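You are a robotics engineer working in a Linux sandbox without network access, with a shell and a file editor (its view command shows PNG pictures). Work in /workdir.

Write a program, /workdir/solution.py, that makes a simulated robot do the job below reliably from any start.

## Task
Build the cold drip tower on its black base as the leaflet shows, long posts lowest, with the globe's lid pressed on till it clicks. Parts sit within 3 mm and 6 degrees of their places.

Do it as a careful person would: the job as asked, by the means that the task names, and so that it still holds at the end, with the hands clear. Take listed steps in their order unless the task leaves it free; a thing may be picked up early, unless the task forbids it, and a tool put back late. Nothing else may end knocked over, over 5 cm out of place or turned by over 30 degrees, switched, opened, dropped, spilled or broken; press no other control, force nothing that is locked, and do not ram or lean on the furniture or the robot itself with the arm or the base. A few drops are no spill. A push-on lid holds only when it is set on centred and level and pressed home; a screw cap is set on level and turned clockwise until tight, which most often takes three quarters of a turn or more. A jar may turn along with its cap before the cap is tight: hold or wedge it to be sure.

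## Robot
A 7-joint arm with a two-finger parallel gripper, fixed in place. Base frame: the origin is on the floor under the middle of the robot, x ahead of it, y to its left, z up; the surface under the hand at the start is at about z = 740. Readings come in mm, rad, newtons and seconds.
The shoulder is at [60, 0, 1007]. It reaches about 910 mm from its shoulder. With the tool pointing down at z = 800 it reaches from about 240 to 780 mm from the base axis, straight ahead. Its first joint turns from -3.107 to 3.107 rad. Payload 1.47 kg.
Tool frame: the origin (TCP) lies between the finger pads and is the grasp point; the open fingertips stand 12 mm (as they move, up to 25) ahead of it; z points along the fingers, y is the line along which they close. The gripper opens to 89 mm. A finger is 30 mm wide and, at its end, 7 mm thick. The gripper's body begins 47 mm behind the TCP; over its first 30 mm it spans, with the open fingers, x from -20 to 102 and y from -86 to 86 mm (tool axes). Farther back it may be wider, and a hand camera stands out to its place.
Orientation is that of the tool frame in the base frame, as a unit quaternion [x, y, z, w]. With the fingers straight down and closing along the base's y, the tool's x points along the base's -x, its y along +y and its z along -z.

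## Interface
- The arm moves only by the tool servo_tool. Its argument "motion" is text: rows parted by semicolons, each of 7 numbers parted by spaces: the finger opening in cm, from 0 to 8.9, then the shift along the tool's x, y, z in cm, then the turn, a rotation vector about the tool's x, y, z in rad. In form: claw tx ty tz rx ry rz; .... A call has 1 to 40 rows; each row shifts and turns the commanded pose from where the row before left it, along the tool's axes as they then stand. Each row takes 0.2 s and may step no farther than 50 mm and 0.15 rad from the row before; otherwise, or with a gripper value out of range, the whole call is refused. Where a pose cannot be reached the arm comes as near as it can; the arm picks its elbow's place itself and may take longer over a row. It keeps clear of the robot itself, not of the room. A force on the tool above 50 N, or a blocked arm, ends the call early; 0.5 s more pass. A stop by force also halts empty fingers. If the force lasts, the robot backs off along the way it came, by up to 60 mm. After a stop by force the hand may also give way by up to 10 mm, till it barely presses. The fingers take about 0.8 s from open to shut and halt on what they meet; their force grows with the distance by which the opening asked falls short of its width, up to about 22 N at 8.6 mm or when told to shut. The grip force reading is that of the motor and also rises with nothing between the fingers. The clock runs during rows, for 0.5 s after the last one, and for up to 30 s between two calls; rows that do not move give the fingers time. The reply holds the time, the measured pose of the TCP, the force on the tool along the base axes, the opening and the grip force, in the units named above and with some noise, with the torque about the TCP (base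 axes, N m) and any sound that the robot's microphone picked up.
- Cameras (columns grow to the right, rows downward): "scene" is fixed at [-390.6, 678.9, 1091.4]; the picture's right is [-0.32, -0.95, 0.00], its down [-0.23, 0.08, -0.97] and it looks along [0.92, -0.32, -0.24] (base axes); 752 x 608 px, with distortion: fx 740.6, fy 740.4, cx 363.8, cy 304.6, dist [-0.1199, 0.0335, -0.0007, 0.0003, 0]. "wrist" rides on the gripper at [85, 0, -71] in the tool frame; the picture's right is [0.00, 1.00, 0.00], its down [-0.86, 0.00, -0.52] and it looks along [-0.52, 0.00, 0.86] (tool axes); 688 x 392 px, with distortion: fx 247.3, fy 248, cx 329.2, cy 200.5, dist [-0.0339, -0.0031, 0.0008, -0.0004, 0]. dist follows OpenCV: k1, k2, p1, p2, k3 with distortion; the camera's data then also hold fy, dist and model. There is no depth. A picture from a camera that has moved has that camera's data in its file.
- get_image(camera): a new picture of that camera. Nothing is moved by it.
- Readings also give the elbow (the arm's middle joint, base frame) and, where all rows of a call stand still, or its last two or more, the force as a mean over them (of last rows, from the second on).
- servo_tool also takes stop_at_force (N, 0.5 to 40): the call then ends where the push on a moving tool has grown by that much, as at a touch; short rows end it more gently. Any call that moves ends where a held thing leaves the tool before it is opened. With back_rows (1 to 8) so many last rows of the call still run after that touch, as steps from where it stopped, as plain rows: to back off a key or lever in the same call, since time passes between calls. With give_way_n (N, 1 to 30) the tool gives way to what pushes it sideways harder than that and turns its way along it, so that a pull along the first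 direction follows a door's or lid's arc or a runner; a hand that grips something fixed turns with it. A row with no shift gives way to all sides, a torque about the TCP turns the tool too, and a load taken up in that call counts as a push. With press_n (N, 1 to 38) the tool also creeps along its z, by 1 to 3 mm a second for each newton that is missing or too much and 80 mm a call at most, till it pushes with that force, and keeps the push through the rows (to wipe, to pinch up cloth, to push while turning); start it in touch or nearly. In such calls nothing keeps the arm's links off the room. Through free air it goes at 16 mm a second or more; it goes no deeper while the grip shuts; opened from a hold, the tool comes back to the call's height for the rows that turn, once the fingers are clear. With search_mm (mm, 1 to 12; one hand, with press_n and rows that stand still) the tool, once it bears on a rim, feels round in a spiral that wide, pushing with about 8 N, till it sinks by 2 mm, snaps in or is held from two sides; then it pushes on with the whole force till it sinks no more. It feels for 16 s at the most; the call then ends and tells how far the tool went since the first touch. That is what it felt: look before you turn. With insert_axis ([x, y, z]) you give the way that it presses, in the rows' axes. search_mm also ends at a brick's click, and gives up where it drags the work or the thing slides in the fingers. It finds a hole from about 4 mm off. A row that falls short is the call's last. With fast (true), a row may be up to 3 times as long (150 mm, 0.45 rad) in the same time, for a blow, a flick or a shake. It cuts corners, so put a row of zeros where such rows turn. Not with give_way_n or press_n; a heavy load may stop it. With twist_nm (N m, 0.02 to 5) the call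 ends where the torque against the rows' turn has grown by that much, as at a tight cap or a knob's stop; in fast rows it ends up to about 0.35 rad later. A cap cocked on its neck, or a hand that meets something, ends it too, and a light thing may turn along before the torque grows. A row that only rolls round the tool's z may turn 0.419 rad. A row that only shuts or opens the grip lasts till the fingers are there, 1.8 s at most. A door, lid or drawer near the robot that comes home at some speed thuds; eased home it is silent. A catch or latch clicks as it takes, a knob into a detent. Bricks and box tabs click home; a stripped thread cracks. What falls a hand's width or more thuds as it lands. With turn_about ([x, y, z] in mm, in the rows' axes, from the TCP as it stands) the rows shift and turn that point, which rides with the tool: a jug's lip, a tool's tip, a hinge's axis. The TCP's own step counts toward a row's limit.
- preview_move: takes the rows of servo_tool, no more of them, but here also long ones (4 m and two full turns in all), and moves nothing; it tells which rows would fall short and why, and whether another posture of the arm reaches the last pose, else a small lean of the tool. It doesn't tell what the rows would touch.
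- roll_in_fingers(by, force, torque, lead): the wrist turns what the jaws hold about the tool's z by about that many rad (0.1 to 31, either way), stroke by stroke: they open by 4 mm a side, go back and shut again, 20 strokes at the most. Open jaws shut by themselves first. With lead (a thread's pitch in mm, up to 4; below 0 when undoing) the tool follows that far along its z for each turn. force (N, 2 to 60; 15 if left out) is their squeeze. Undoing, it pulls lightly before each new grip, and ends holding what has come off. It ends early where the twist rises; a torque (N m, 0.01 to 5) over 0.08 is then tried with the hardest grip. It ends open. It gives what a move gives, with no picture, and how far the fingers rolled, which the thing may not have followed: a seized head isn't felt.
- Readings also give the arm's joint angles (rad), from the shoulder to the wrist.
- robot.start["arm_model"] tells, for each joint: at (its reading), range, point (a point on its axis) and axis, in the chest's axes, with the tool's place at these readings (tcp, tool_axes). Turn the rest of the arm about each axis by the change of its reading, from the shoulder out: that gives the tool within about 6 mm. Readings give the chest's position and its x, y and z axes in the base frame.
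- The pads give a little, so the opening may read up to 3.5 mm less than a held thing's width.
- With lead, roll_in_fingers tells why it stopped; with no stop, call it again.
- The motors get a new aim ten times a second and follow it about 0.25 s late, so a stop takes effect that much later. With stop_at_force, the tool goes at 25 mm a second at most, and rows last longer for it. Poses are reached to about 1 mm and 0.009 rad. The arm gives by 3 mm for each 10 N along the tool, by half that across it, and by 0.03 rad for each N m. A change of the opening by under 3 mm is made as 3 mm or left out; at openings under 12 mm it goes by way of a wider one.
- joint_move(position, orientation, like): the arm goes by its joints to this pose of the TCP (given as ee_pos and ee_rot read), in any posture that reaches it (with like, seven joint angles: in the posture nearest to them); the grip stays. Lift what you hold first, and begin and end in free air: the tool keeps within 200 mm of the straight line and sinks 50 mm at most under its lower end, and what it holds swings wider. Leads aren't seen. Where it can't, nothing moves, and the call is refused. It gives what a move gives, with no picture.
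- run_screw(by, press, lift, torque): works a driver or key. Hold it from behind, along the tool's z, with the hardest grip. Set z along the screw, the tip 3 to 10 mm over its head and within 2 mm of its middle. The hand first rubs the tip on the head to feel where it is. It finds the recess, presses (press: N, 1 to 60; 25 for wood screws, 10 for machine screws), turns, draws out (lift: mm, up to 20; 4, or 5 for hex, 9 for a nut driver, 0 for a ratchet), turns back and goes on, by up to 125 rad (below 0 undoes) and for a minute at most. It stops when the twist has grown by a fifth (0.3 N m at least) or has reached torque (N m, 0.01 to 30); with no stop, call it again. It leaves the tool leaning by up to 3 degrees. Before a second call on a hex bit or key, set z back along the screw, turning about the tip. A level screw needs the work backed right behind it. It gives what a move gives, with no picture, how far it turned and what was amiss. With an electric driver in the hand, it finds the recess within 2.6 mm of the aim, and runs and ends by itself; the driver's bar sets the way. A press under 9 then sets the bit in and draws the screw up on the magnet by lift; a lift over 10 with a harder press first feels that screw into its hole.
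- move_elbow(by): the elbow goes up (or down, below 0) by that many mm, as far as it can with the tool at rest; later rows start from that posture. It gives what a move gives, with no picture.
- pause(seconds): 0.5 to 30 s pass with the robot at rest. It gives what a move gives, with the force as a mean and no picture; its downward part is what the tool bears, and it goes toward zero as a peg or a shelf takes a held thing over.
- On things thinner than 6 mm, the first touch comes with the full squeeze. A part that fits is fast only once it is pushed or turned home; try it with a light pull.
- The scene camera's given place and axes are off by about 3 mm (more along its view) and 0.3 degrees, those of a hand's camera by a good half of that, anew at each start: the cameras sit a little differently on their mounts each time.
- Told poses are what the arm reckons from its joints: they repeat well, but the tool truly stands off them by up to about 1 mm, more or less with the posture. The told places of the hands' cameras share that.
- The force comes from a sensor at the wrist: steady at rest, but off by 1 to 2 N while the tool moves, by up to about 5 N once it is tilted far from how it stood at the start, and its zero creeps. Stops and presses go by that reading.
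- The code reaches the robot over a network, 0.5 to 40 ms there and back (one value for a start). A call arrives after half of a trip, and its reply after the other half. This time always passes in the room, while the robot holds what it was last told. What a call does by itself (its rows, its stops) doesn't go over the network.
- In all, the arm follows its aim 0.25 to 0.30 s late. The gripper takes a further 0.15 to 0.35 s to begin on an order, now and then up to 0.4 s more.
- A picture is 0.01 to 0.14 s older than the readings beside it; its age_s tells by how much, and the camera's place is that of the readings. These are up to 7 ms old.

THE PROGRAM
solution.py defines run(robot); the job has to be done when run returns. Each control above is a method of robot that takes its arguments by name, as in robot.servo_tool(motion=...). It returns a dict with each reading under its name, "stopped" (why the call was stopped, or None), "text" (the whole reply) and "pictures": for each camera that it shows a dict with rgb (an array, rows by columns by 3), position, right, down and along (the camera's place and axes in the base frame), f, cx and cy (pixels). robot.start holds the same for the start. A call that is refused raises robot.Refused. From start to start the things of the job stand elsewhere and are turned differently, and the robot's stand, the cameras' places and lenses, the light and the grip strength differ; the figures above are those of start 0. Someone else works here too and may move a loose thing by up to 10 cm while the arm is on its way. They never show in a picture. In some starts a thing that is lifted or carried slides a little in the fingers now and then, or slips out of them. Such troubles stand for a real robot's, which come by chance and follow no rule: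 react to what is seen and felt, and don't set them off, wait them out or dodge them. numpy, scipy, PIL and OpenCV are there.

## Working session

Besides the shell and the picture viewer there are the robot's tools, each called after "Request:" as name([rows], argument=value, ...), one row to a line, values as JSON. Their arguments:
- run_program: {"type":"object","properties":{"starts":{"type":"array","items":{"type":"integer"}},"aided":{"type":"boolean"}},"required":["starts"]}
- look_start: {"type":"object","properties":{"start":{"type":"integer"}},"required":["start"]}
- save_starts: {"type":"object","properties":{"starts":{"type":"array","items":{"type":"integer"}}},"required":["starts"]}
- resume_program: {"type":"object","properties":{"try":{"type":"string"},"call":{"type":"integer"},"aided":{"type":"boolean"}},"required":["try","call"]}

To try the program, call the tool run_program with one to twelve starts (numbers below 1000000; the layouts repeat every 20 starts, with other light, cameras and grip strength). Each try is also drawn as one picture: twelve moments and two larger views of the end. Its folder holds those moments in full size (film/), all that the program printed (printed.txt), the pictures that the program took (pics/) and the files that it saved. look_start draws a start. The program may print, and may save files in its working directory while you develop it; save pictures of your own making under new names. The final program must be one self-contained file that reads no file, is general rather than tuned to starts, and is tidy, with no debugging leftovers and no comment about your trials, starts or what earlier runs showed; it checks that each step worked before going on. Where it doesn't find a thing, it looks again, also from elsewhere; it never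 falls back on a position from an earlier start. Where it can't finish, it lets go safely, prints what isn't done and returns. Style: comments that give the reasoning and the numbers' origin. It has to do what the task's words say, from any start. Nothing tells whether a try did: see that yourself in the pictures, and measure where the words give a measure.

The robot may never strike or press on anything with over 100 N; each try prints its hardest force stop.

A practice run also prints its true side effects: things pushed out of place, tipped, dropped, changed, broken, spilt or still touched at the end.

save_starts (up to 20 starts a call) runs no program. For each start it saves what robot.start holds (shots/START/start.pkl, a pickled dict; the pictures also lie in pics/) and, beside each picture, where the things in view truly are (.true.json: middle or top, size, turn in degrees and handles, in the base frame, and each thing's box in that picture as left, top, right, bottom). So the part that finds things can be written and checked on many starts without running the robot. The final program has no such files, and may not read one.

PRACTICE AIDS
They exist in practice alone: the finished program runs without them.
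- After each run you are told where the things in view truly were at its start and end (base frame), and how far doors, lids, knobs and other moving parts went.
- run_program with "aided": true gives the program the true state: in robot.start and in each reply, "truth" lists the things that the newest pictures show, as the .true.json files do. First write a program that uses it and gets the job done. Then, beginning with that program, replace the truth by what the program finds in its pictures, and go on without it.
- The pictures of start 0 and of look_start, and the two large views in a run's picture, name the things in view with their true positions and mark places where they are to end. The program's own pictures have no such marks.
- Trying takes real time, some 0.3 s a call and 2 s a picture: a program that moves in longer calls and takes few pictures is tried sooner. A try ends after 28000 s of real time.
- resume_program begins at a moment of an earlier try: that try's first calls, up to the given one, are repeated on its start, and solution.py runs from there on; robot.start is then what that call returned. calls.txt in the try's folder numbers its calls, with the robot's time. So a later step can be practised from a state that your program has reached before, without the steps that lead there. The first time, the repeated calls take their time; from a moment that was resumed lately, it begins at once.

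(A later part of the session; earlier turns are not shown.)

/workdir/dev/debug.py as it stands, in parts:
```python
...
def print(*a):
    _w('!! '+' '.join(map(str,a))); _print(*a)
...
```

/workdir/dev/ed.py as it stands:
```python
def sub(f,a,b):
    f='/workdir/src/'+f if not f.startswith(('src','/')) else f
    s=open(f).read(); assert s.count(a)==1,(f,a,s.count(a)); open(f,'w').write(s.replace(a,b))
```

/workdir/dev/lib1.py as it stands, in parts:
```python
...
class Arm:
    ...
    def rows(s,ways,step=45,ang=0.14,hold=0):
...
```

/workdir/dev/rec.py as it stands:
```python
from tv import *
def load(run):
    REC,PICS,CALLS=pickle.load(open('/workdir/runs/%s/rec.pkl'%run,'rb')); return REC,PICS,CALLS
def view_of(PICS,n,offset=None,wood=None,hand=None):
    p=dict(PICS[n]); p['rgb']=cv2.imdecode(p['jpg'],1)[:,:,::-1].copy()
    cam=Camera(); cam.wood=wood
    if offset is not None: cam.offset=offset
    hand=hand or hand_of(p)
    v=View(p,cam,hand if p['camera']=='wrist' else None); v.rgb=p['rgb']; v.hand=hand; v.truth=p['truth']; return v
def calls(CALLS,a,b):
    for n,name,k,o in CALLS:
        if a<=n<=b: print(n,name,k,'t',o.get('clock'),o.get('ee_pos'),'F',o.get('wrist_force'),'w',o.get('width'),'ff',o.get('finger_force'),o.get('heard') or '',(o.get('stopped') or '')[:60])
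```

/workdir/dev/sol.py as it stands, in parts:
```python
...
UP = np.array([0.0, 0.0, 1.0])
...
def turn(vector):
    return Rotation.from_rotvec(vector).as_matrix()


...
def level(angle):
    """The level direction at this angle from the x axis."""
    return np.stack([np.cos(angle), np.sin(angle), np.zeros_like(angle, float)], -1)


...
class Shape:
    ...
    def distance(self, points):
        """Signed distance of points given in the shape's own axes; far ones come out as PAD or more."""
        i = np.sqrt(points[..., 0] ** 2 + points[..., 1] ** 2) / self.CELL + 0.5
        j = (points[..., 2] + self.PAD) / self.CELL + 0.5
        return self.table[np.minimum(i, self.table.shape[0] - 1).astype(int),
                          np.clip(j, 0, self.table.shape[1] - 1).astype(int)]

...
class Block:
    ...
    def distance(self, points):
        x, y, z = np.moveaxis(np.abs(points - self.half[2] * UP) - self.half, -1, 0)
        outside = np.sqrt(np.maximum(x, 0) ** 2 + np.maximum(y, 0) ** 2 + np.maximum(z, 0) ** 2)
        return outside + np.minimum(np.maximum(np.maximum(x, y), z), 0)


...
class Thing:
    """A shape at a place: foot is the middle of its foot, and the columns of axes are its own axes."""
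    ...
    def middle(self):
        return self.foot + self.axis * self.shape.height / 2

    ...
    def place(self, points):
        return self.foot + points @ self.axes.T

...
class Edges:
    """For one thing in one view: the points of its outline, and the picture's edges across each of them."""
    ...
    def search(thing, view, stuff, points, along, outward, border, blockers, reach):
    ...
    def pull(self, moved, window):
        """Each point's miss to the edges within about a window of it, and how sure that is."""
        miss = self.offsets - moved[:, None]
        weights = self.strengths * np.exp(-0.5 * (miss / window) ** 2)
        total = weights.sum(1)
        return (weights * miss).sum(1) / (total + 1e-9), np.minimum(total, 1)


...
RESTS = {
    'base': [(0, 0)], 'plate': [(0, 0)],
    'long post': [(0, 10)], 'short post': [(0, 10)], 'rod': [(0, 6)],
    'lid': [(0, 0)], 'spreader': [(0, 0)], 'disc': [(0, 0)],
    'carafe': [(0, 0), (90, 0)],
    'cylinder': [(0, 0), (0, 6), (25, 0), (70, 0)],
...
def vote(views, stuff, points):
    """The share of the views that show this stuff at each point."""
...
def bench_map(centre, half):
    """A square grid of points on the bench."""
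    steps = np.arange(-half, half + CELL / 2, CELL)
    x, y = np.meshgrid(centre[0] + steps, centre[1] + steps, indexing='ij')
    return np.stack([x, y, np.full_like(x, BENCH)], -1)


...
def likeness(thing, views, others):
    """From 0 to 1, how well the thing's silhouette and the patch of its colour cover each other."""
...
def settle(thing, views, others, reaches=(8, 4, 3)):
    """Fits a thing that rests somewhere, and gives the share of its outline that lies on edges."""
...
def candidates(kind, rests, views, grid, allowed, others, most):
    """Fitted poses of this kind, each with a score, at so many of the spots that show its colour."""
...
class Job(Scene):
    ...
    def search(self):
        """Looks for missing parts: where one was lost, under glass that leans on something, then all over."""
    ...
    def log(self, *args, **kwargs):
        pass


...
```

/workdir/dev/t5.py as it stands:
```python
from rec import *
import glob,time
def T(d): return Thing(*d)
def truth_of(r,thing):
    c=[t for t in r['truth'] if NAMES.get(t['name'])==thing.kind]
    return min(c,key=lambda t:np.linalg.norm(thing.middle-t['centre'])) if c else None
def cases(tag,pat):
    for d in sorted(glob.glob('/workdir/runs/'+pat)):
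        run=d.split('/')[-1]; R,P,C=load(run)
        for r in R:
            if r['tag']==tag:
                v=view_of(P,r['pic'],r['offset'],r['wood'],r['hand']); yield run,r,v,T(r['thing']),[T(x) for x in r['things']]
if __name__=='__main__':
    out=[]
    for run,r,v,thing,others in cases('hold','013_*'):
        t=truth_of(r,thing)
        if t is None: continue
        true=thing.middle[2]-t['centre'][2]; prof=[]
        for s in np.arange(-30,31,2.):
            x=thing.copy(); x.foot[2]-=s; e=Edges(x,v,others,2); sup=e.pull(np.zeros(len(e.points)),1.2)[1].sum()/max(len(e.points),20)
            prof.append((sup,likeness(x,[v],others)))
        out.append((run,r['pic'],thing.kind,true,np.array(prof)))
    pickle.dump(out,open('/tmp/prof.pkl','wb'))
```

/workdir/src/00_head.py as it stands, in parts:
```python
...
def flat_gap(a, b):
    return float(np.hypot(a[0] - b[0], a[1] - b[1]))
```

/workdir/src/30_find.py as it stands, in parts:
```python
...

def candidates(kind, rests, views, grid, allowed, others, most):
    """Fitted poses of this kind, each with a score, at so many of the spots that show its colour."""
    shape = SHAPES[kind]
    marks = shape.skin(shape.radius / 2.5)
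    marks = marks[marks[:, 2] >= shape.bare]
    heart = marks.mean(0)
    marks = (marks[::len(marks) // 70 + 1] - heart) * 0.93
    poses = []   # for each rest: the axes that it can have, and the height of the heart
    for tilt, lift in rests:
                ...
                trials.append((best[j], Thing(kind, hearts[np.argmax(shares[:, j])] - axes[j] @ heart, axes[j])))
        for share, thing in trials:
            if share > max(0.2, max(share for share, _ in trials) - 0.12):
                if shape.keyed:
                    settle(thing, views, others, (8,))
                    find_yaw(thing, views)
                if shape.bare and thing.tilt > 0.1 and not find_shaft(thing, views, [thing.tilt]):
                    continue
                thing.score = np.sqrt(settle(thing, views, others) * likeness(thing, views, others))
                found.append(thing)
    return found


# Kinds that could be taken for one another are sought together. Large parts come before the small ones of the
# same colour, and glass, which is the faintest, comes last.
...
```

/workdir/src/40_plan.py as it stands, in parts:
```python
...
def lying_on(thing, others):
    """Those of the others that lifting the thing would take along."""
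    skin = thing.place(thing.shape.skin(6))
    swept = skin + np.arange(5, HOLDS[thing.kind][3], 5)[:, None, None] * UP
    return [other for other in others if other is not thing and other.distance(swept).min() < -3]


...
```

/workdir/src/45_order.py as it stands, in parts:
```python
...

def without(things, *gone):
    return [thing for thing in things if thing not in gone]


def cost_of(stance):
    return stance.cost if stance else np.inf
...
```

View /tmp/v/a.png

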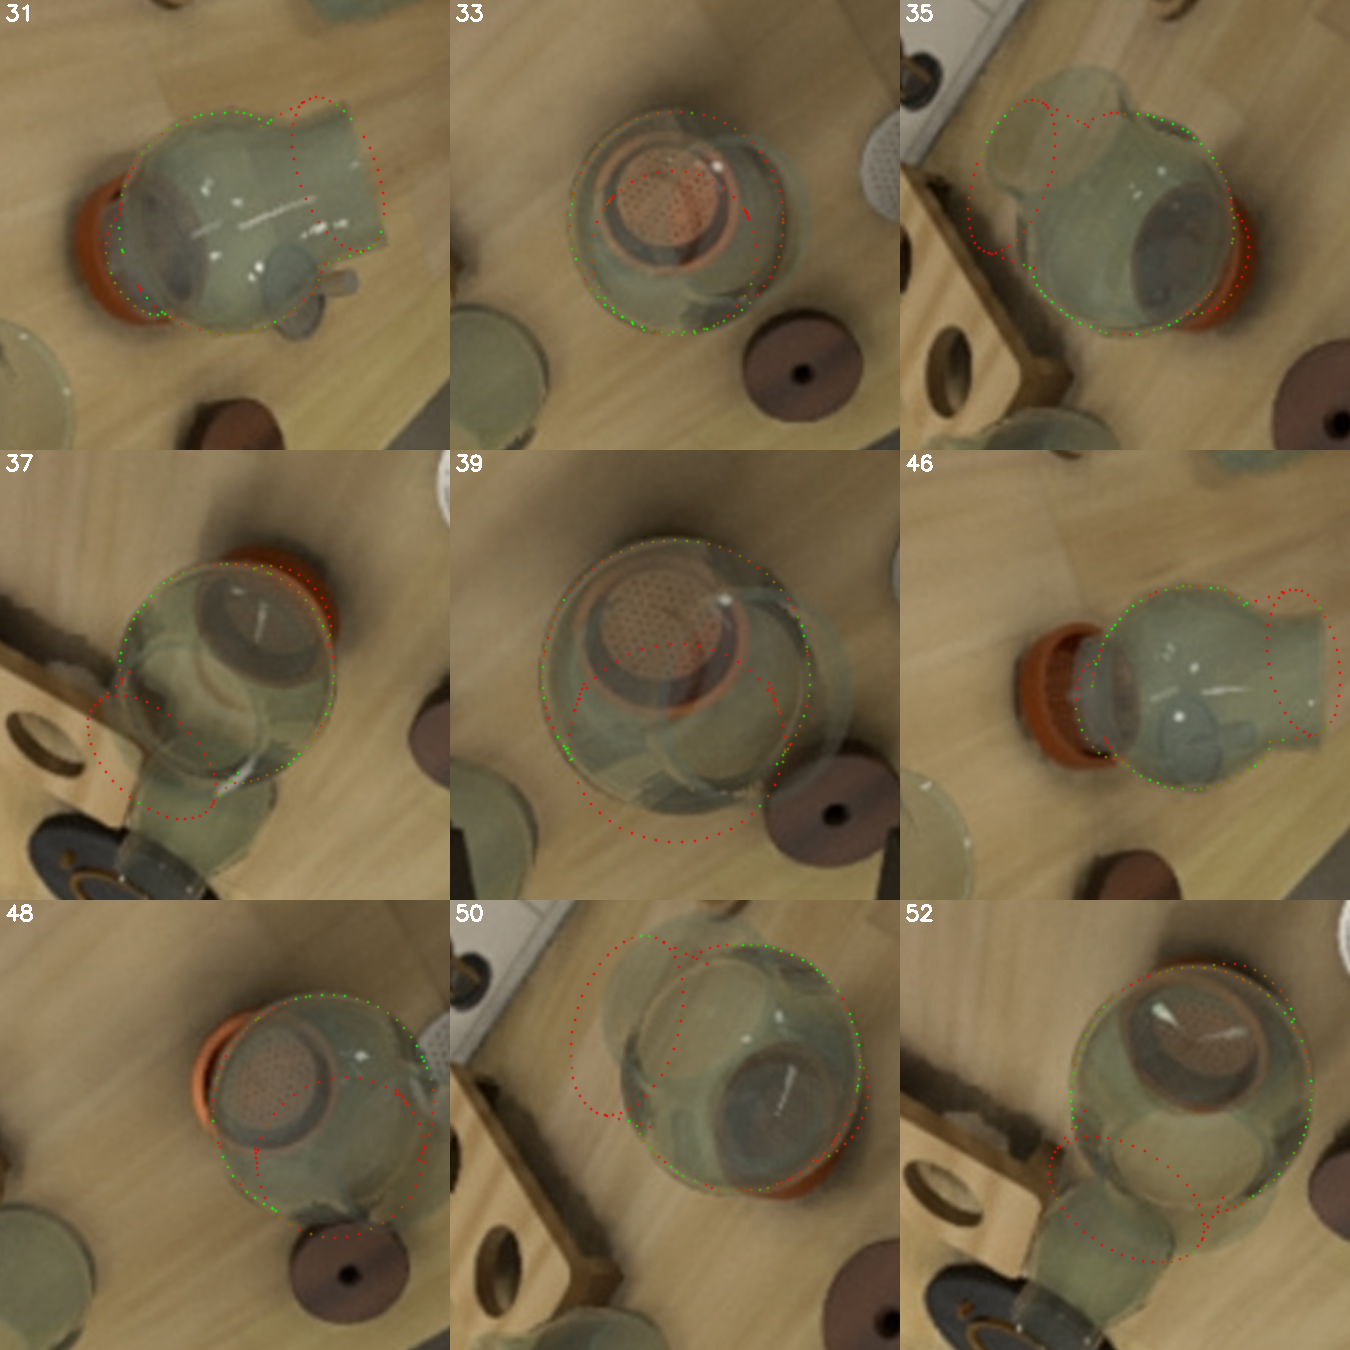

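```bash
cd /workdir; cat > dev/t14.py <<'E'
from t5 import *
import sol
R,P,C=load('014_start12')
rs=[r for r in R if r['tag']=='found' and r['thing'][0]=='globe']
def vws(ns,r):
    V=[view_of(P,n,r['offset'],r['wood']) for n in ns]
    for v in V: v.camera=V[0].camera
    return V
for r,ns in ((rs[0],[9,11,13,15,17,19,21,23]),(rs[1],[31,33,35,37]),(rs[2],[46,48,50,52])):
    V=vws(ns,r); th=T(r['thing']); known=[T(x) for x in r['things'] if x[0]!='globe']
    grid=bench_map(th.middle,40)
    print('truth',[(t['centre'],t['tilt']) for t in r['truth'] if t['name']=='water globe'])
    for t in candidates('globe',RESTS['globe'],V,grid,np.ones(grid.shape[:2],bool),known,1): print(' cand',t.middle,'%.0f'%np.degrees(t.tilt),t.axis,'%.2f'%t.score,'lik %.2f'%likeness(t,V,known))
    ball=th.foot+46*th.axis; res=[]; t0=time.time()
    for tilt in np.radians([0,10,20,30,40,50,60]):
        for b in np.linspace(0,2*np.pi,max(1,int(36*np.sin(tilt))),endpoint=False):
            ax=turn(tilt*level(b)); x=Thing('globe',ball-46*ax[:,2],ax)
            sure=[e.pull(np.zeros(len(e.points)),2.5)[1] for e in (Edges(x,v,known,4) for v in V)]
            neck=x.place(np.concatenate([22*level(np.linspace(0,2*np.pi,16,endpoint=False))+h*UP for h in (84,93)]))
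            res.append((np.degrees(tilt),np.degrees(b),sum(map(np.sum,sure))/sum(map(len,sure)),likeness(x,V,known),vote(V,'glass',neck).mean(),x))
    print(time.time()-t0)
    for k in (2,3,4):
        print(' by',k,[('%.0f/%.0f'%a[:2],'%.2f %.2f %.2f'%a[2:5]) for a in sorted(res,key=lambda a:-a[k])[:4]])
    for a in sorted(res,key=lambda a:-a[2]*a[3])[:3]:
        x=a[5]; s=settle(x,V,known); print('  fit',x.middle,'%.0f'%np.degrees(x.tilt),x.axis,'%.2f %.2f %.2f'%(s,likeness(x,V,known),np.sqrt(s*likeness(x,V,known))))
E
python3 dev/t14.py
```

```text
truth [([629.0, 82.0, 790.0], 28)]
 cand [629.65  81.94 788.  ] 0 [-0.  0.  1.] 0.54 lik 0.84
 cand [629.6   81.94 788.  ] 0 [-0.  0.  1.] 0.54 lik 0.84
 cand [629.87  81.63 787.29] 24 [-0.16  0.38  0.91] 0.48 lik 0.79
 cand [630.06  81.64 788.43] 27 [ 0.34 -0.31  0.89] 0.61 lik 0.87
 cand [634.79  68.07 778.42] 55 [-0.27  0.77  0.57] 0.35 lik 0.71
 cand [630.32  81.79 785.73] 50 [ 0.56 -0.53  0.64] 0.50 lik 0.81
3.3597724437713623
 by 2 [('30/42', '0.59 0.86 0.78'), ('20/60', '0.58 0.85 0.78'), ('20/30', '0.57 0.85 0.75'), ('10/60', '0.56 0.85 0.76')]
 by 3 [('30/42', '0.59 0.86 0.78'), ('20/60', '0.58 0.85 0.78'), ('10/60', '0.56 0.85 0.76'), ('20/30', '0.57 0.85 0.75')]
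 by 4 [('10/240', '0.50 0.82 0.82'), ('0/0', '0.53 0.84 0.81'), ('10/180', '0.50 0.81 0.80'), ('20/210', '0.46 0.79 0.78')]
  fit [629.94  81.67 788.85] 28 [ 0.35 -0.32  0.88] 0.42 0.87 0.60
  fit [630.32  81.59 787.9 ] 19 [ 0.25 -0.22  0.94] 0.42 0.87 0.60
  fit [630.35  81.54 788.04] 19 [ 0.24 -0.22  0.95] 0.42 0.86 0.60
truth [([629.0, 82.0, 790.0], 28)]
 cand [629.05  83.67 788.67] 6 [ 0.1  -0.04  0.99] 0.45 lik 0.77
 cand [630.19  79.4  801.  ] 0 [ 0. -0.  1.] 0.33 lik 0.69
 cand [629.11  82.27 790.32] 29 [ 0.35 -0.33  0.88] 0.56 lik 0.82
 cand [629.39  82.35 789.4 ] 32 [ 0.02 -0.53  0.84] 0.44 lik 0.76
 cand [628.59  84.36 786.11] 58 [ 0.57 -0.63  0.53] 0.41 lik 0.73
 cand [627.42  88.2  783.06] 62 [-0.01 -0.88  0.48] 0.37 lik 0.67
2.192599058151245
 by 2 [('30/42', '0.54 0.81 0.74'), ('20/60', '0.50 0.79 0.74'), ('30/64', '0.50 0.79 0.69'), ('40/47', '0.49 0.78 0.69')]
 by 3 [('30/42', '0.54 0.81 0.74'), ('20/60', '0.50 0.79 0.74'), ('20/30', '0.46 0.79 0.73'), ('30/64', '0.50 0.79 0.69')]
 by 4 [('30/42', '0.54 0.81 0.74'), ('20/60', '0.50 0.79 0.74'), ('10/60', '0.48 0.78 0.73'), ('20/30', '0.46 0.79 0.73')]
  fit [629.13  82.35 790.44] 29 [ 0.35 -0.33  0.88] 0.38 0.82 0.56
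  fit [629.08  82.35 790.37] 29 [ 0.35 -0.33  0.88] 0.38 0.82 0.56
  fit [629.07  82.3  790.43] 29 [ 0.35 -0.33  0.88] 0.39 0.82 0.57
truth [([638.0, 52.0, 791.0], 25)]
 cand [638.82  52.09 788.  ] 0 [ 0. -0.  1.] 0.41 lik 0.74
 cand [639.27  51.56 790.94] 0 [-0. -0.  1.] 0.42 lik 0.74
 cand [639.9   52.7  790.17] 25 [-0.01 -0.42  0.91] 0.49 lik 0.81
 cand [639.45  52.66 789.8 ] 23 [-0.39 -0.05  0.92] 0.39 lik 0.72
 cand [638.14  57.56 783.72] 57 [-0.02 -0.84  0.55] 0.33 lik 0.69
 cand [638.23  57.48 783.24] 59 [ 0.66 -0.55  0.52] 0.32 lik 0.67
2.329949378967285
 by 2 [('20/0', '0.51 0.81 0.84'), ('30/0', '0.49 0.79 0.78'), ('30/21', '0.48 0.79 0.77'), ('20/30', '0.48 0.79 0.73')]
 by 3 [('20/0', '0.51 0.81 0.84'), ('30/0', '0.49 0.79 0.78'), ('30/21', '0.48 0.79 0.77'), ('20/30', '0.48 0.79 0.73')]
 by 4 [('20/0', '0.51 0.81 0.84'), ('30/0', '0.49 0.79 0.78'), ('30/21', '0.48 0.79 0.77'), ('10/0', '0.44 0.77 0.74')]
  fit [639.67  52.52 791.15] 26 [ 0.05 -0.43  0.9 ] 0.37 0.82 0.55
  fit [639.76  52.5  791.21] 26 [ 0.04 -0.43  0.9 ] 0.37 0.82 0.55
  fit [639.44  52.49 791.13] 26 [ 0.06 -0.43  0.9 ] 0.37 0.82 0.55
```

```bash
cd /workdir; python3 - <<'E'
import sys; sys.path.insert(0,'dev')
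from ed import sub
sub('30_find.py','''def candidates(kind''','''def rated(thing, views, others):
    """Fits a thing and gives it a score from 0 to 1."""
    thing.score = np.sqrt(settle(thing, views, others) * likeness(thing, views, others))
    return thing


def with_best_lean(globe, views, others):
    """The globe's ball shows far better than its neck, so all leans about the ball are tried, 10 degrees apart."""
    leans = [tilt * level(bearing) for tilt in np.radians(np.arange(10, 70, 10))
             for bearing in np.arange(0, 2 * np.pi, np.radians(10) / np.sin(tilt))]
    trials = [Thing(globe.kind, globe.foot + 46 * (globe.axis - axes[:, 2]), axes) for axes in turn(leans)]
    trial = rated(max(trials, key=lambda trial: likeness(trial, views, others)), views, others)
    return max(rated(globe, views, others), trial, key=lambda thing: thing.score)


def candidates(kind''')
sub('30_find.py','''                thing.score = np.sqrt(settle(thing, views, others) * likeness(thing, views, others))
                found.append(thing)
''','''                found.append(rated(thing, views, others))
''')
sub('30_find.py','''                found.append(thing)
    return found


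def best_match''','''                found.append(thing)
    return [with_best_lean(thing, views, without(known + found, thing)) if thing.kind == 'globe' else thing for thing in found]


def best_match''')
sub('45_order.py','''def without(things, *gone):
    return [thing for thing in things if thing not in gone]


''','')
sub('00_head.py','''    return float(np.hypot(a[0] - b[0], a[1] - b[1]))
''','''    return float(np.hypot(a[0] - b[0], a[1] - b[1]))


def without(things, *gone):
    return [thing for thing in things if thing not in gone]
''')
sub('40_plan.py',"if other is not thing and other.distance(swept).min() < -3]","if other.middle[2] > thing.middle[2] and other.distance(swept).min() < -3]")
E
sh dev/mk.sh; cat dev/t2.py | head -40; for s in 2 11 17 18; do echo "== $s"; grep -n -B3 -A1 '!! Setback' runs/014_start$s/log.txt | cut -c1-175; done
```

```text
from tv import *
import time
KIT=['base','carafe']+['long post','short post']*3+['plate']*2+['cylinder','disc','spreader','globe','lid','rod']
ims=[]
for d in [runs()[int(a)] for a in sys.argv[1:]] or runs():
    S=shots(d)[:8]; V=mkviews([s['pic'] for s in S]); TT=alltruth(S); t0=time.time()
    b=[t for t in TT if t['name']=='tower base'][0]['centre']
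    grid=bench_map(b,640); bench=find_bench(V,grid); L=find_leaflets(V,grid,bench); t1=time.time()
    allowed=bench.copy()
    for l in L:
        q=(grid-l.foot)@turn_z(l.yaw); allowed&=~((abs(q[...,0])<230)&(q[...,1]>0))
    F=find_parts(['base','plate','plate'],V,grid,allowed,L); fit([(f,freedom(3,0,0,.05)) for f in F],V,F,mount=freedom(1.2,2.5,.003,.003)); F+=find_parts([k for k in KIT if k not in('base','plate')],V,grid,allowed,L+F); t2=time.time(); R=find_rack(V,grid,allowed)
    out=[]
    for t in TT:
        c=[f for f in F if f.kind==NAMES[t['name']]]
        if not c: out.append('MISSING '+t['name']); continue
        f=min(c,key=lambda f:flat_gap(f.middle,t['centre'])); p=f.place(f.shape.skin(3)); mid=(p.min(0)+p.max(0))/2; e=mid-t['centre']; e[2]=(p[:,2].min()-t['foot_top_z'][0])*(t['tilt']<5)
        ye=np.degrees(wrap(f.yaw-np.radians(t['yaw']+90),np.radians(120))) if f.kind in('base','plate') else 0
        if np.linalg.norm(e)>4.5 or abs(np.degrees(f.tilt)-t['tilt'])>3 or abs(ye)>1.5 or f.score<0.45: out.append(f"{f.kind} e{e} tilt {np.degrees(f.tilt):.0f}/{t['tilt']} yaw {ye:.1f} s{f.score:.2f}")
    print(d[-3:],'%.1f %.1f %.1f'%(t1-t0,t2-t1,time.time()-t2),len(L),'rack',len(R),out,' '.join('%s %.2f'%(f.kind[:3],f.score) for f in F if f.kind in('cylinder','globe','carafe','disc','rod')))
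    ims.append(cv2.resize(draw(V[5],F+L+R,sc=2),None,fx=.5,fy=.5,interpolation=cv2.INTER_AREA))
mont(ims[:8],2,'/tmp/v/a.png')
== 2
78-  195 touch cylinder left [ 1.4  0.8 14.7] F[ 0.3 -0.1  0.9] w53.7
79-  201 touch cylinder left [-0.7 -0.2 15.1] F[ 0.2 -0.3  0.8] w53.7
80-  207 touch cylinder left [ 0.1  0.5 15.1] F[-0.7 -0.1  1.1] w53.7
81:!! Setback: the cylinder did not go into its place
82-  210 hold cylinder slide 0.00 swing 0.00 there 0.42 ERR[0.4 1.4 0.1] tilt 0/0 TRIAL ERR[0.5 1.4 0.6] tilt 1/0
--
113-  271 hold short post slide 0.00 swing 0.00 there 0.74 ERR[ 0.6  1.1 -0.3] tilt 0/0 TRIAL ERR[ 0.6  1.1 -0.3] tilt 0/0
114-    HEARD 272 thud
115-    STOP 272 stopped in row 11: the held thing left the tool; the commanded pose is now the measured one
116:!! Setback: the short post slipped out of the fingers while on the way
117-  280 found short post score 0.65 at [308.  565.3 781. ] ERR[0.  1.3 0. ] tilt 0/0
--
136-317 plan plate cost 0.56 polar [380.5   1.1 764.    0.    0.    0.2] opening 73.70 aside None cam [ 0.1 -0.3  2.4] t 557.20 cpu 44.53
137-  319 seen plate there 0.71 ERR[1.6 1.1 0. ] tilt 0/0 yaw 0.0
138-  332 found plate score 0.72 at [349.2 331.  746. ] ERR[1.2 1.  0. ] tilt 0/0 yaw 0.3
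139:!! Setback: the fingers shut to 0 mm at the plate
140-332 plan plate cost 0.54 polar [419.6   0.9 764.    0.    0.    0.4] opening 73.70 aside None cam [ 0.1 -0.3  2.4] t 589.10 cpu 47.33
== 11
20-48 plan carafe cost 0.40 polar [547.7   0.3 820.9   0.   -0.1   0.2] opening 63.60 aside None cam [ 0.2  1.3 -1. ] t 104.00 cpu 31.54
21-  50 seen carafe there 0.67 ERR[-0.2  0.7  0. ] tilt 0/0
22-  63 found carafe score 0.71 at [547.5  80.7 777. ] ERR[-0.5 -0.3  0. ] tilt 0/0
23:!! Setback: the fingers shut to 0 mm at the carafe
24-63 plan carafe cost 0.34 polar [493.1   0.2 820.9   0.   -0.1   0. ] opening 63.60 aside None cam [ 0.2  1.3 -1. ] t 141.90 cpu 42.11
--
77-  167 tower plate support 0.72 moved [-0.   0.4  0. ] ERR[-0.2 -0.9  0. ] tilt 0/0 yaw -0.4 TRIAL ERR[-0.3 -0.6  0. ] tilt 0/0 yaw -0.4
78-  172 touch disc left [ 0.4  0.6 37.6] F[ 0.4 -0.4  0.5] w12.0
79-  173 touch disc left [ 0.7  0.9 37.6] F[ 0.  -0.8  1. ] w12.0
80:!! Setback: the disc did not go into its place
81-  176 hold disc slide 0.00 swing 0.00 there 0.40 ERR[-1.7 -2.1 -3.7] tilt 0/10 TRIAL ERR[-1.3 -1.7 -3.4] tilt 0/10
82-  176 tower plate support 0.72 moved [-0.1  0.2  0. ] ERR[-0.3 -0.6  0. ] tilt 0/0 yaw 0.6 TRIAL ERR[-0.3 -0.3  0. ] tilt 0/0 yaw 0.7
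83-  181 touch disc left [-0.1 -0.2 36.9] F[ 0.3 -0.8  0.9] w12.0
84-  182 touch disc left [ 0.2  0.5 -3.5] F[ 0.2 -0.4  6.4] w11.5
85:!! Setback: there was nothing under the disc where it was to stand
86-  185 hold disc slide -6.00 swing 0.00 there 0.47 ERR[ 0.1 -0.  -4.1] tilt 0/0 TRIAL ERR[-0.  -0.4  1.9] tilt 0/0
== 17
145-  397 touch globe left [ 0.5  0.2 11.5] F[ 0.5 -0.3 -0.3] w46.8
146-  400 touch globe left [ 0.3  0.4 11.9] F[ 0.3 -0.8 -0.1] w46.8
147-  405 touch globe left [ 0.3  0.5 11.6] F[-0.1 -0.4  0. ] w46.8
148:!! Setback: the globe did not go into its place
149-  408 hold globe slide 0.00 swing 0.00 there 0.59 ERR[-0.9 -0.4  0.1] tilt 0/1 TRIAL ERR[-1.1 -0.6 -0.1] tilt 0/1
== 18
95-216 plan short post cost 0.48 polar [490.7   1.  819.3   0.   -0.1   0.1] opening 38.00 aside None cam [-0.9  0.9 -1.6] t 387.20 cpu 40.71
96-  218 seen short post there 0.66 ERR[-0.4 -0.2  0. ] tilt 0/0
97-  226 found short post score 0.79 at [381.9 446.5 791. ] ERR[-0.1  0.5  0. ] tilt 0/0
98:!! Setback: the short post was not where it had been seen
99-226 plan short post cost 0.48 polar [490.4   1.  819.3   0.   -0.1   0.1] opening 38.00 aside None cam [-0.9  0.9 -1.6] t 411.90 cpu 44.91
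--
145-  364 touch globe left [ 0.7  0.4 11.8] F[ 0.  -1.1  1.3] w47.9
146-  368 touch globe left [ 0.8 -0.1 11.6] F[-0.5 -0.8  1.2] w47.9
147-  373 touch globe left [ 0.1  0.3 11.6] F[-0.2 -0.7  1.5] w47.9
148:!! Setback: the globe did not go into its place
149-  376 hold globe slide 0.00 swing -6.00 there 0.57 ERR[ 2.1  0.5 -0.3] tilt 0/4 TRIAL ERR[-1.6 -0.1  0.4] tilt 6/4
```

```bash
cd /workdir; sed -n 56,88p runs/014_start2/log.txt | cut -c1-150; echo; sed -n 74,92p runs/014_start11/log.txt | cut -c1-150; echo; sed -n 122,155p runs/014_start17/log.txt | cut -c1-150
```

```text
112 plan cylinder cost 0.35 polar [513.2   0.  814.5  -0.   -0.1  -0.1] opening 73.70 aside None cam [-0.3 -0.3  2.4] t 220.70 cpu 30.80
  114 seen cylinder there 0.48 ERR[1.  0.5 0. ] tilt 0/0
  117 gripped cylinder  F[-0.1 -0.5  0.8] w53.9
  119 hold cylinder slide 0.00 swing 0.00 there 0.48 ERR[ 1.1  0.7 -0.5] tilt 0/0 TRIAL ERR[ 1.1  0.7 -0.5] tilt 0/0
  121 hold cylinder slide 0.00 swing 0.00 there 0.41 ERR[ 0.3  0.8 -0.3] tilt 0/1 TRIAL ERR[ 0.3  0.8 -0.3] tilt 0/1
  121 tower plate support 0.58 moved [-0.5  0.3  0. ] ERR[1.3 0.6 0. ] tilt 0/0 yaw -0.2 TRIAL ERR[0.8 0.9 0. ] tilt 0/0 yaw -0.1
  123 touch cylinder left [ 0.2  0.3 13.3] F[ 0.  -0.7  0.3] w53.7
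  128 touch cylinder left [ 0.4  0.1 14.2] F[-0.2 -0.7  0.7] w53.7
  131 touch cylinder left [-0.3  0.3 14.3] F[ 0.1 -0.4  0.2] w53.7
  137 touch cylinder left [ 0.3 -0.7 14. ] F[ 0.1 -0.5  0.9] w53.7
  143 touch cylinder left [ 0.2  0.1 14.5] F[0.  0.1 0.3] w53.7
  146 touch cylinder left [-0.2 -1.2 14.3] F[ 0.2 -0.1 -0.4] w53.7
  150 touch cylinder left [ 0.4  0.5 14.6] F[-0.2 -0.5  0.7] w53.7
  155 touch cylinder left [ 0.2  0.6 15.1] F[-0.1 -0.8  0.7] w53.7
  161 touch cylinder left [ 0.1  0.5 15.1] F[0.2 0.  0.7] w53.7
  165 touch cylinder left [-0.   0.2 15.2] F[-0.4 -0.8  1. ] w53.7
  168 touch cylinder left [ 0.1 -0.7 15.3] F[0.  0.4 0.7] w53.7
  172 touch cylinder left [-0.1 -0.1 15. ] F[-0.5 -0.6  0.8] w53.7
  175 touch cylinder left [-0.5 -0.3 15.2] F[ 0.1 -0.2  0.1] w53.7
  179 touch cylinder left [ 1.   0.9 15.1] F[-0.4 -0.7  1.1] w53.7
  183 touch cylinder left [ 0.3  0.6 15.1] F[-0.2  0.1  0.6] w53.7
  189 touch cylinder left [-0.2  0.1 15.1] F[-0.4 -0.5  1.1] w53.7
  195 touch cylinder left [ 1.4  0.8 14.7] F[ 0.3 -0.1  0.9] w53.7
  201 touch cylinder left [-0.7 -0.2 15.1] F[ 0.2 -0.3  0.8] w53.7
  207 touch cylinder left [ 0.1  0.5 15.1] F[-0.7 -0.1  1.1] w53.7
!! Setback: the cylinder did not go into its place
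  210 hold cylinder slide 0.00 swing 0.00 there 0.42 ERR[0.4 1.4 0.1] tilt 0/0 TRIAL ERR[0.5 1.4 0.6] tilt 1/0
  210 tower plate support 0.59 moved [-0.3 -0.1  0. ] ERR[0.8 0.9 0. ] tilt 0/0 yaw -0.1 TRIAL ERR[0.5 0.8 0. ] tilt 0/0 yaw -0.1
  213 touch cylinder left [0.3 0.1 0.8] F[-0.5 -0.6  0.9] w53.7
  216 placed cylinder there 0.40 ERR[0.5 0.8 0. ] tilt 0/0 TRIAL ERR[0.4 0.5 0. ] tilt 0/0
216 plan disc cost 3.06 polar [410.2   0.6 791.7   0.    0.   -0.1] opening 31.70 aside None cam [-0.5 -0.3  2.4] t 374.10 cpu 33.25
  218 seen disc there 0.66 ERR[0.  1.1 0.5] tilt 0/0
  221 gripped disc  F[-0.2 -0.3  0.6] w12.1

  163 gripped disc  F[-0.2 -0.2 -0.1] w12.0
  165 hold disc slide 4.00 swing 0.00 there 0.38 ERR[ 0.9 -2.4 -0.1] tilt 0/11 TRIAL ERR[ 0.9 -2.4 -4.1] tilt 0/11
  167 hold disc slide 0.00 swing 0.00 there 0.39 ERR[-1.8 -2.  -4. ] tilt 0/11 TRIAL ERR[-1.8 -2.  -4. ] tilt 0/11
  167 tower plate support 0.72 moved [-0.   0.4  0. ] ERR[-0.2 -0.9  0. ] tilt 0/0 yaw -0.4 TRIAL ERR[-0.3 -0.6  0. ] tilt 0/0 yaw -0.4
  172 touch disc left [ 0.4  0.6 37.6] F[ 0.4 -0.4  0.5] w12.0
  173 touch disc left [ 0.7  0.9 37.6] F[ 0.  -0.8  1. ] w12.0
!! Setback: the disc did not go into its place
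  176 hold disc slide 0.00 swing 0.00 there 0.40 ERR[-1.7 -2.1 -3.7] tilt 0/10 TRIAL ERR[-1.3 -1.7 -3.4] tilt 0/10
  176 tower plate support 0.72 moved [-0.1  0.2  0. ] ERR[-0.3 -0.6  0. ] tilt 0/0 yaw 0.6 TRIAL ERR[-0.3 -0.3  0. ] tilt 0/0 yaw 0.7
  181 touch disc left [-0.1 -0.2 36.9] F[ 0.3 -0.8  0.9] w12.0
  182 touch disc left [ 0.2  0.5 -3.5] F[ 0.2 -0.4  6.4] w11.5
!! Setback: there was nothing under the disc where it was to stand
  185 hold disc slide -6.00 swing 0.00 there 0.47 ERR[ 0.1 -0.  -4.1] tilt 0/0 TRIAL ERR[-0.  -0.4  1.9] tilt 0/0
  187 touch disc left [-0.   0.1  2.5] F[ 0.3 -0.5  0.7] w11.5
  188 touch disc left [0.1 0.5 2.5] F[-0.2 -0.6  1.3] w11.5
190 plan disc cost 3.14 polar [626.4   1.1 791.6   0.   -0.1   0.1] opening 31.70 aside None cam [ 0.2  1.3 -1. ] t 378.70 cpu 64.19
  192 seen disc there 0.73 ERR[-0.5 -0.5  0.5] tilt 0/0
  195 gripped disc  F[ 0.3 -0.7  0.5] w11.5
  197 hold disc slide -2.00 swing 0.00 there 0.47 ERR[-0.6 -0.2 -0.3] tilt 0/0 TRIAL ERR[-0.6 -0.2 -0.3] tilt 0/0

  303 placed plate there 0.79 ERR[-0.8  0.3  0. ] tilt 0/0 yaw 0.0 TRIAL ERR[-0.1  0.5  0. ] tilt 0/0 yaw 0.1
303 plan globe cost 0.34 polar [675.5   0.4 855.4   0.   -0.1   0. ] opening 67.30 aside None cam [0.9 1.  0.2] t 550.60 cpu 51.81
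  305 seen globe there 0.50 ERR[-1.4 -0.1 -0. ] tilt 0/0
  308 gripped globe  F[ 0.   0.1 -0.3] w46.8
  310 hold globe slide 0.00 swing 0.00 there 0.59 ERR[-1.3 -1.  -0.1] tilt 0/0 TRIAL ERR[-1.3 -1.  -0.1] tilt 0/0
  312 hold globe slide 0.00 swing 0.00 there 0.57 ERR[-1.1 -1.5 -0.5] tilt 0/0 TRIAL ERR[-1.1 -1.5 -0.5] tilt 0/0
  312 tower plate support 0.52 moved [-0.3 -0.1  0. ] ERR[-0.1  0.5  0. ] tilt 0/0 yaw 0.1 TRIAL ERR[-0.4  0.4  0. ] tilt 0/0 yaw 0.1
  314 touch globe left [ 0.2  0.3 10.9] F[-0.3 -0.5  0. ] w46.8
  318 touch globe left [ 0.9  0.6 11.9] F[-0.3 -0.5 -0.4] w46.8
  324 touch globe left [ 0.4 -0.2 10.3] F[-0.3 -0.2 -1.8] w46.8
  330 touch globe left [ 0.1 -0.1 11.5] F[-0.1 -0.5 -0.1] w46.8
  336 touch globe left [ 0.3 -0.4 11. ] F[-0.6 -0.1  0. ] w46.8
  342 touch globe left [-0.6  0.  11.1] F[ 0.  -0.2 -0.4] w46.8
  348 touch globe left [ 0.9 -0.  11.8] F[-0.4 -0.4 -0.2] w46.8
  354 touch globe left [ 0.3 -0.2 11.8] F[-0.2 -0.3 -0.1] w46.8
  360 touch globe left [ 0.1  0.2 11.2] F[ 0.4  0.  -0.3] w46.8
  364 touch globe left [ 0.   0.3 12.1] F[ 0.1 -0.2 -0.1] w46.8
  370 touch globe left [-0.1  0.1 11.2] F[ 0.1  0.1 -0.4] w46.8
  374 touch globe left [-0.1  0.4 12. ] F[-0.2 -0.4  0. ] w46.8
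  379 touch globe left [ 0.   0.2 11.6] F[ 0.5 -0.2 -0.4] w46.8
  385 touch globe left [ 0.9  0.7 12.1] F[ 0.1 -0.6 -0.2] w46.8
  388 touch globe left [ 0.5  0.2 11.4] F[ 0.1 -0.1 -0.2] w46.8
  393 touch globe left [ 0.3  0.3 11.8] F[-0.1 -0.4 -0.1] w46.8
  397 touch globe left [ 0.5  0.2 11.5] F[ 0.5 -0.3 -0.3] w46.8
  400 touch globe left [ 0.3  0.4 11.9] F[ 0.3 -0.8 -0.1] w46.8
  405 touch globe left [ 0.3  0.5 11.6] F[-0.1 -0.4  0. ] w46.8
!! Setback: the globe did not go into its place
  408 hold globe slide 0.00 swing 0.00 there 0.59 ERR[-0.9 -0.4  0.1] tilt 0/1 TRIAL ERR[-1.1 -0.6 -0.1] tilt 0/1
  408 tower plate support 0.52 moved [0.1 0.2 0. ] ERR[-0.4  0.4  0. ] tilt 0/0 yaw 0.1 TRIAL ERR[-0.3  0.6  0. ] tilt 0/0 yaw 0.1
  410 touch globe left [ 0.3 -0.1 -0. ] F[-0.1 -0.3  0.2] w46.8
  413 placed globe there 0.48 ERR[-1.3 -0.4 -0. ] tilt 0/0 TRIAL ERR[-1.3 -0.5 -0. ] tilt 0/0
413 plan lid cost 1.36 polar [497.    0.3 769.8   0.1  -0.1   0.8] opening 71.70 aside None cam [0.9 1.  0.2] t 705.10 cpu 53.72
  415 seen lid there 0.73 ERR[0.4 0.3 0. ] tilt 0/0
  418 gripped lid  F[ 0.2 -0.4 -0.1] w51.5
```

```bash
cd /workdir; cat dev/seat.py; python3 dev/seat.py 014; cat > dev/t15.py <<'E'
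from rec import *
for run,a,b in (('014_start2',121,214),('014_start17',312,411),('014_start18',270,385)):
    R,P,C=load(run); print(run); rows=[(n,k,o) for n,name,k,o in C if a<=n<=b and k.get('stop_at_force')]
    ref=np.array(rows[-1][2]['ee_pos']); Rr=Rotation.from_quat(rows[-1][2]['ee_rot'])
    for n,k,o in rows:
        prev=[c for c in C if c[0]==n-1][0][3]
        print(n,k['motion'],'from',np.round(np.array(prev['ee_pos'])-ref,1),'to',np.round(np.array(o['ee_pos'])-ref,1),np.round(np.degrees((Rotation.from_quat(o['ee_rot'])*Rr.inv()).as_rotvec()),1),(o['stopped'] or '')[:20])
E
python3 dev/t15.py
```

```text
import sys,re,glob,numpy as np
np.set_printoptions(precision=1,suppress=True)
vec=lambda l,k:np.array(re.search(k+r' ?\[([^\]]*)\]',l).group(1).split(),float)
from collections import defaultdict
D=defaultdict(list)
for d in sorted(glob.glob('runs/%s_start*'%sys.argv[1]),key=lambda d:int(d.split('start')[1])):
    h=t=None
    for l in open(d+'/log.txt'):
        if 'ERR' in l and ' hold ' in l: h=vec(l,'ERR')
        if 'ERR' in l and ' tower ' in l: t=vec(l,'ERR')
        if ' touch ' in l:
            k=l.split(' touch ')[1].split(' left')[0]; e=vec(l,'left'); off=(t-h+e)[:2]
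            D[k].append('%s%.1f(%.0f)'%('' if e[2]-h[2]<3 else d.split('start')[1]+'#',np.hypot(*off),e[2]-h[2]) if e[2]-h[2]>=3 else '%.1f'%np.hypot(*off))
for k in D: print(k,' '.join(D[k]))
014_start2
123 21 from [ 0.1  0.  31.8] to [ 0.1  0.1 12.9] [ 0.3 -0.6  0.2] stopped in row 11: t
128 21 from [ 1.1  1.1 28.8] to [ 1.3  1.2 13.8] [ 0.3 -0.6  0.2] stopped in row 10: t
131 21 from [-1.4 -1.3 30.3] to [-1.4 -1.3 13.9] [ 0.3 -0.6  0.2] stopped in row 11: t
137 21 from [-1.1  0.3 29.6] to [-0.5  0.7 13.6] [ 0.3 -0.8 -0. ] stopped in row 11: t
143 21 from [ 0.4 -2.1 29.4] to [ 0.8 -1.7 14.1] [ 0.4 -0.3 -0.1] stopped in row 10: t
146 22 from [-2.1 -0.3 30.5] to [-2.  -1.2 13.9] [ 0.4 -0.3 -0.1] stopped in row 10: t
150 21 from [ 1.7 -0.5 30.1] to [ 2.   0.1 14.2] [ 0.4 -0.3 -0. ] stopped in row 10: t
155 22 from [ 1.9  2.6 30.1] to [ 2.1  3.  14.7] [ 0.2 -0.7 -0. ] stopped in row 10: t
161 22 from [-2.3 -2.3 31.5] to [-2.  -2.3 14.7] [ 0.4 -0.3 -0.1] stopped in row 11: t
165 22 from [ 0.3  3.3 30.5] to [ 0.3  3.3 14.8] [ 0.4 -0.3 -0. ] stopped in row 10: t
168 22 from [-0.3 -3.8 30.7] to [-0.4 -4.2 14.9] [ 0.6 -0.4 -0.1] stopped in row 11: t
172 22 from [ 2.7  0.7 31.1] to [ 2.8  1.  14.6] [ 0.4 -0.3 -0. ] stopped in row 10: t
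175 22 from [-2.9 -1.4 30.7] to [-3.6 -1.8 14.8] [ 0.4 -0.3 -0. ] stopped in row 10: t
179 22 from [-1.2  3.2 30.9] to [-0.4  3.7 14.7] [ 0.4 -0.3 -0.1] stopped in row 11: t
183 22 from [ 1.3 -3.6 30.6] to [ 1.5 -2.6 14.7] [ 0.3 -0.8 -0. ] stopped in row 11: t
189 22 from [ 2.6 -0.4 30.8] to [ 3.  -0.5 14.7] [-0.  -0.2 -0.1] stopped in row 11: t
195 22 from [-3.2 -0.1 30.2] to [-2.   1.  14.3] [ 0.4 -0.3 -0.1] stopped in row 11: t
201 22 from [-3.6  1.4 30.2] to [-3.4  1.6 14.7] [ 0.3 -0.8 -0. ] stopped in row 10: t
207 22 from [ 2.2 -2.1 31.1] to [ 2.6 -1.7 14.7] [0. 0. 0.] stopped in row 10: t
213 21 from [ 0.1  0.  31.8] to [0. 0. 0.] [0. 0. 0.] stopped in row 17: t
014_start17
314 20 from [-0.7 -0.5 25.4] to [-0.5 -0.1 10.7] [-0.  -0.3 -0.1] stopped in row 11: t
318 21 from [ 1.   0.7 23.8] to [ 1.5  1.3 11.7] [-0.1 -0.1 -0.1] stopped in row 9: th
324 19 from [-1.2 -2.  24.4] to [-1.7 -1.6 10.1] [0.1 0.4 0.5] stopped in row 10: t
330 20 from [-0.4  1.  23.3] to [-0.9  1.2 11.3] [ 0.2  0.1 -0.3] stopped in row 9: th
336 21 from [ 0.  -1.8 24. ] to [-0.2 -2.4 10.8] [ 0.2  0.2 -0.3] stopped in row 10: t
342 20 from [-3.3  0.6 23.2] to [-2.9  0.3 10.9] [-0.  -0.3  0.2] stopped in row 10: t
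348 21 from [ 1.4 -1.2 23.8] to [ 1.7 -1.  11.6] [-0.  -0.3 -0.1] stopped in row 10: t
354 19 from [ 2.   1.2 24.5] to [ 2.2  1.5 11.6] [ 0.2  0.3 -0.2] stopped in row 10: t
360 21 from [-2.9 -2.6 24.2] to [-3.2 -2.2 11. ] [-0.1 -0.1 -0.1] stopped in row 10: t
364 19 from [ 0.4  3.  24.4] to [ 0.5  3.  11.9] [ 0.5 -0.3 -0.2] stopped in row 10: t
370 20 from [-2.2 -2.7 24.8] to [-2.1 -3.3 11. ] [-0.1 -0.1 -0.2] stopped in row 10: t
374 21 from [ 2.6 -0.1 23.9] to [ 2.4  0.5 11.8] [-0.1 -0.  -0.2] stopped in row 10: t
379 20 from [-3.9 -0.5 25.1] to [-4.  -0.6 11.4] [-0.2 -0.2 -0.2] stopped in row 10: t
385 20 from [-0.3  3.4 25.5] to [-0.3  3.6 11.9] [-0.2 -0.1 -0.1] stopped in row 10: t
388 19 from [ 0.  -3.6 24.3] to [ 0.2 -3.4 11.2] [ 0.3 -0.1 -0.1] stopped in row 10: t
393 21 from [ 2.5 -1.9 23.7] to [ 2.6 -1.3 11.6] [-0.2  0.  -0.1] stopped in row 9: th
397 21 from [-3.7  1.  24.1] to [-3.3  1.1 11.3] [ 0.   0.  -0.1] stopped in row 10: t
400 19 from [-3.   2.3 24.3] to [-2.5  2.6 11.7] [ 0.   0.  -0.1] stopped in row 10: t
405 20 from [ 1.6 -2.9 25.2] to [ 1.6 -2.5 11.4] [0. 0. 0.] stopped in row 10: t
410 20 from [-0.1  0.1 25.9] to [0. 0. 0.] [0. 0. 0.] stopped in row 17: t
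014_start18
273 21 from [-26.   31.4 -50.4] to [-25.4  31.7 -78.4] [-10.2  19.3  33.9] stopped in row 19: t
280 7 from [ 142.6 -108.6 -138.6] to [ 152.5 -103.1 -181.4] [-1.9  5.4 19.9] 
290 20 from [ 2.8 -0.1 16.7] to [2.7 0.3 1.7] [-0.7  5.5 -0.4] stopped in row 11: t
294 21 from [ 4.4 -0.1 15. ] to [ 4.9 -0.3  2.1] [-1.1  5.7  0.1] stopped in row 10: t
299 20 from [ 0.8 -0.6 14.2] to [ 1.4 -0.6  2.1] [-1.   5.7 -0.3] stopped in row 10: t
302 21 from [ 3.   1.  14.8] to [3.2 1.3 2. ] [-1.   5.7  0.2] stopped in row 10: t
308 21 from [ 1.6 -1.6 15. ] to [ 1.8 -1.8  2. ] [-1.4  5.6 -0. ] stopped in row 10: t
313 21 from [ 1.6  1.1 15.2] to [1.6 1.2 2.1] [-0.9  5.4 -0.1] stopped in row 10: t
317 19 from [ 3.7 -2.  15.7] to [ 3.6 -1.3  1.8] [-0.9  5.4 -0.1] stopped in row 10: t
320 20 from [ 5.5  0.  14.7] to [5.6 0.2 2.2] [-0.9  5.4 -0.1] stopped in row 10: t
326 21 from [-1.5 -1.4 15.3] to [-0.4 -0.9  2.7] [-0.9  5.4 -0.1] stopped in row 9: th
332 20 from [ 4.5  1.1 16. ] to [4.8 1.2 1.4] [-0.9  5.5 -0.1] stopped in row 10: t
335 21 from [-0.2 -2.7 15.4] to [ 0.4 -2.8  3. ] [-0.9  5.4 -0.1] stopped in row 10: t
341 20 from [ 5.1 -1.5 15.8] to [ 5.3 -1.3  2.3] [-0.9  5.4 -0.1] stopped in row 10: t
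345 20 from [-0.7  0.9 16.6] to [-0.5  0.6  2.9] [-0.9  5.4 -0.1] stopped in row 10: t
351 19 from [ 3.8  2.3 15.6] to [3.4 3.2 2.6] [-0.9  5.5 -0.1] stopped in row 10: t
356 19 from [ 1.1 -3.2 15.2] to [ 1.5 -3.7  2.7] [-0.8  5.4  0.1] stopped in row 10: t
359 19 from [ 4.3 -2.8 15.4] to [ 4.  -2.9  2.5] [-1.   5.5  0. ] stopped in row 10: t
364 20 from [ 0.4  2.5 15.9] to [1.  2.5 2.6] [-0.7  5.4 -0.3] stopped in row 10: t
368 19 from [ 2.   2.6 15.4] to [2.6 2.8 2.4] [-0.9  5.5 -0.2] stopped in row 10: t
373 19 from [ 2.7 -3.6 15.7] to [ 3.1 -3.3  2.4] [-0.9  5.3 -0.1] stopped in row 10: t
381 20 from [ 0.8 -0.2 15.7] to [0. 0. 0.] [0. 0. 0.] stopped in row 11: tTraceback (most recent call last):
  File "/workdir/dev/seat.py", line 12, in <module>
    k=l.split(' touch ')[1].split(' left')[0]; e=vec(l,'left'); off=(t-h+e)[:2]
                                                                     ~^~
TypeError: unsupported operand type(s) for -: 'NoneType' and 'float'
```

```bash
cd /workdir; cat > dev/seat.py <<'E'
import sys,re,glob,numpy as np
from collections import defaultdict
D=defaultdict(list)
for pat in sys.argv[1:]:
  for d in sorted(glob.glob('runs/%s_start*'%pat),key=lambda d:int(d.split('start')[1])):
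    cur=[];k=None
    for l in list(open(d+'/log.txt'))+['end']:
        if ' touch ' in l:
            k=l.split(' touch ')[1].split(' left')[0]; cur.append(float(re.search(r'left \[([^\]]*)\]',l).group(1).split()[2]))
        elif cur and 'HEARD' not in l:
            D[k].append('.' if len(cur)==1 and abs(cur[0])<2.5 else ' %s#%d(%s) '%(d.split('start')[1],len(cur),' '.join('%.0f'%c for c in (cur if len(cur)<6 else cur[:3]+cur[-2:])))); cur=[]
for k in D: print(k+':',''.join(D[k]))
E
python3 dev/seat.py 014; echo; python3 dev/seat.py 013
```

```text
carafe: ....... 13#1(-6) ....
long post: ... 2#3(10 12 -0) ............... 12#5(9 11 9 11 0) .... 14#3(9 12 0) ........ 19#3(11 12 0)  19#3(9 10 1) .
plate: .......................
cylinder: . 2#19(13 14 14 15 15) .. 4#3(14 14 0) ...... 17#6(14 15 14 14 0)  18#4(15 15 4 0) ..
disc: ...... 11#2(38 38)  11#2(37 -4)  11#2(2 2)  11#2(4 4) ......
spreader: ......... 18#1(-4) .
short post: .................................
globe: . 2#3(11 12 0)  3#3(13 2 2) . 5#3(11 11 0) . 11#6(11 11 11 11 -0) .. 17#2(10 0)  17#19(11 12 10 12 12) . 18#19(11 11 11 12 12)  18#3(10 12 1) .
lid: ...........
rod: ...........

carafe: ... 4#1(3) ........
long post: ... 2#1(14) . 2#1(9)  2#1(19)  2#1(8) ............... 8#1(11) ......... 15#1(4) ... 16#1(12) 
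plate: .. 3#1(24) .... 6#1(5)  6#1(5)  6#1(5)  6#1(4)  6#1(4) .........
cylinder:  1#1(14) . 5#1(14) . 8#1(14)  9#1(14) .. 16#1(14) 
disc:  1#1(43) .. 7#1(4) .. 16#1(43) 
spreader:  1#1(5) ......
short post: ..... 3#1(16)  3#1(15)  3#1(13)  3#1(13) . 5#1(11) ........ 15#1(17)  15#1(15)  15#1(14)  15#1(13)  15#1(13) .. 16#1(11)  16#1(11) .
globe:  1#1(12)  5#1(12)  5#1(11)  5#1(12)  5#1(12)  5#1(12)  7#1(11)  10#1(11) .
lid:  1#1(6) ...
rod: ....
```

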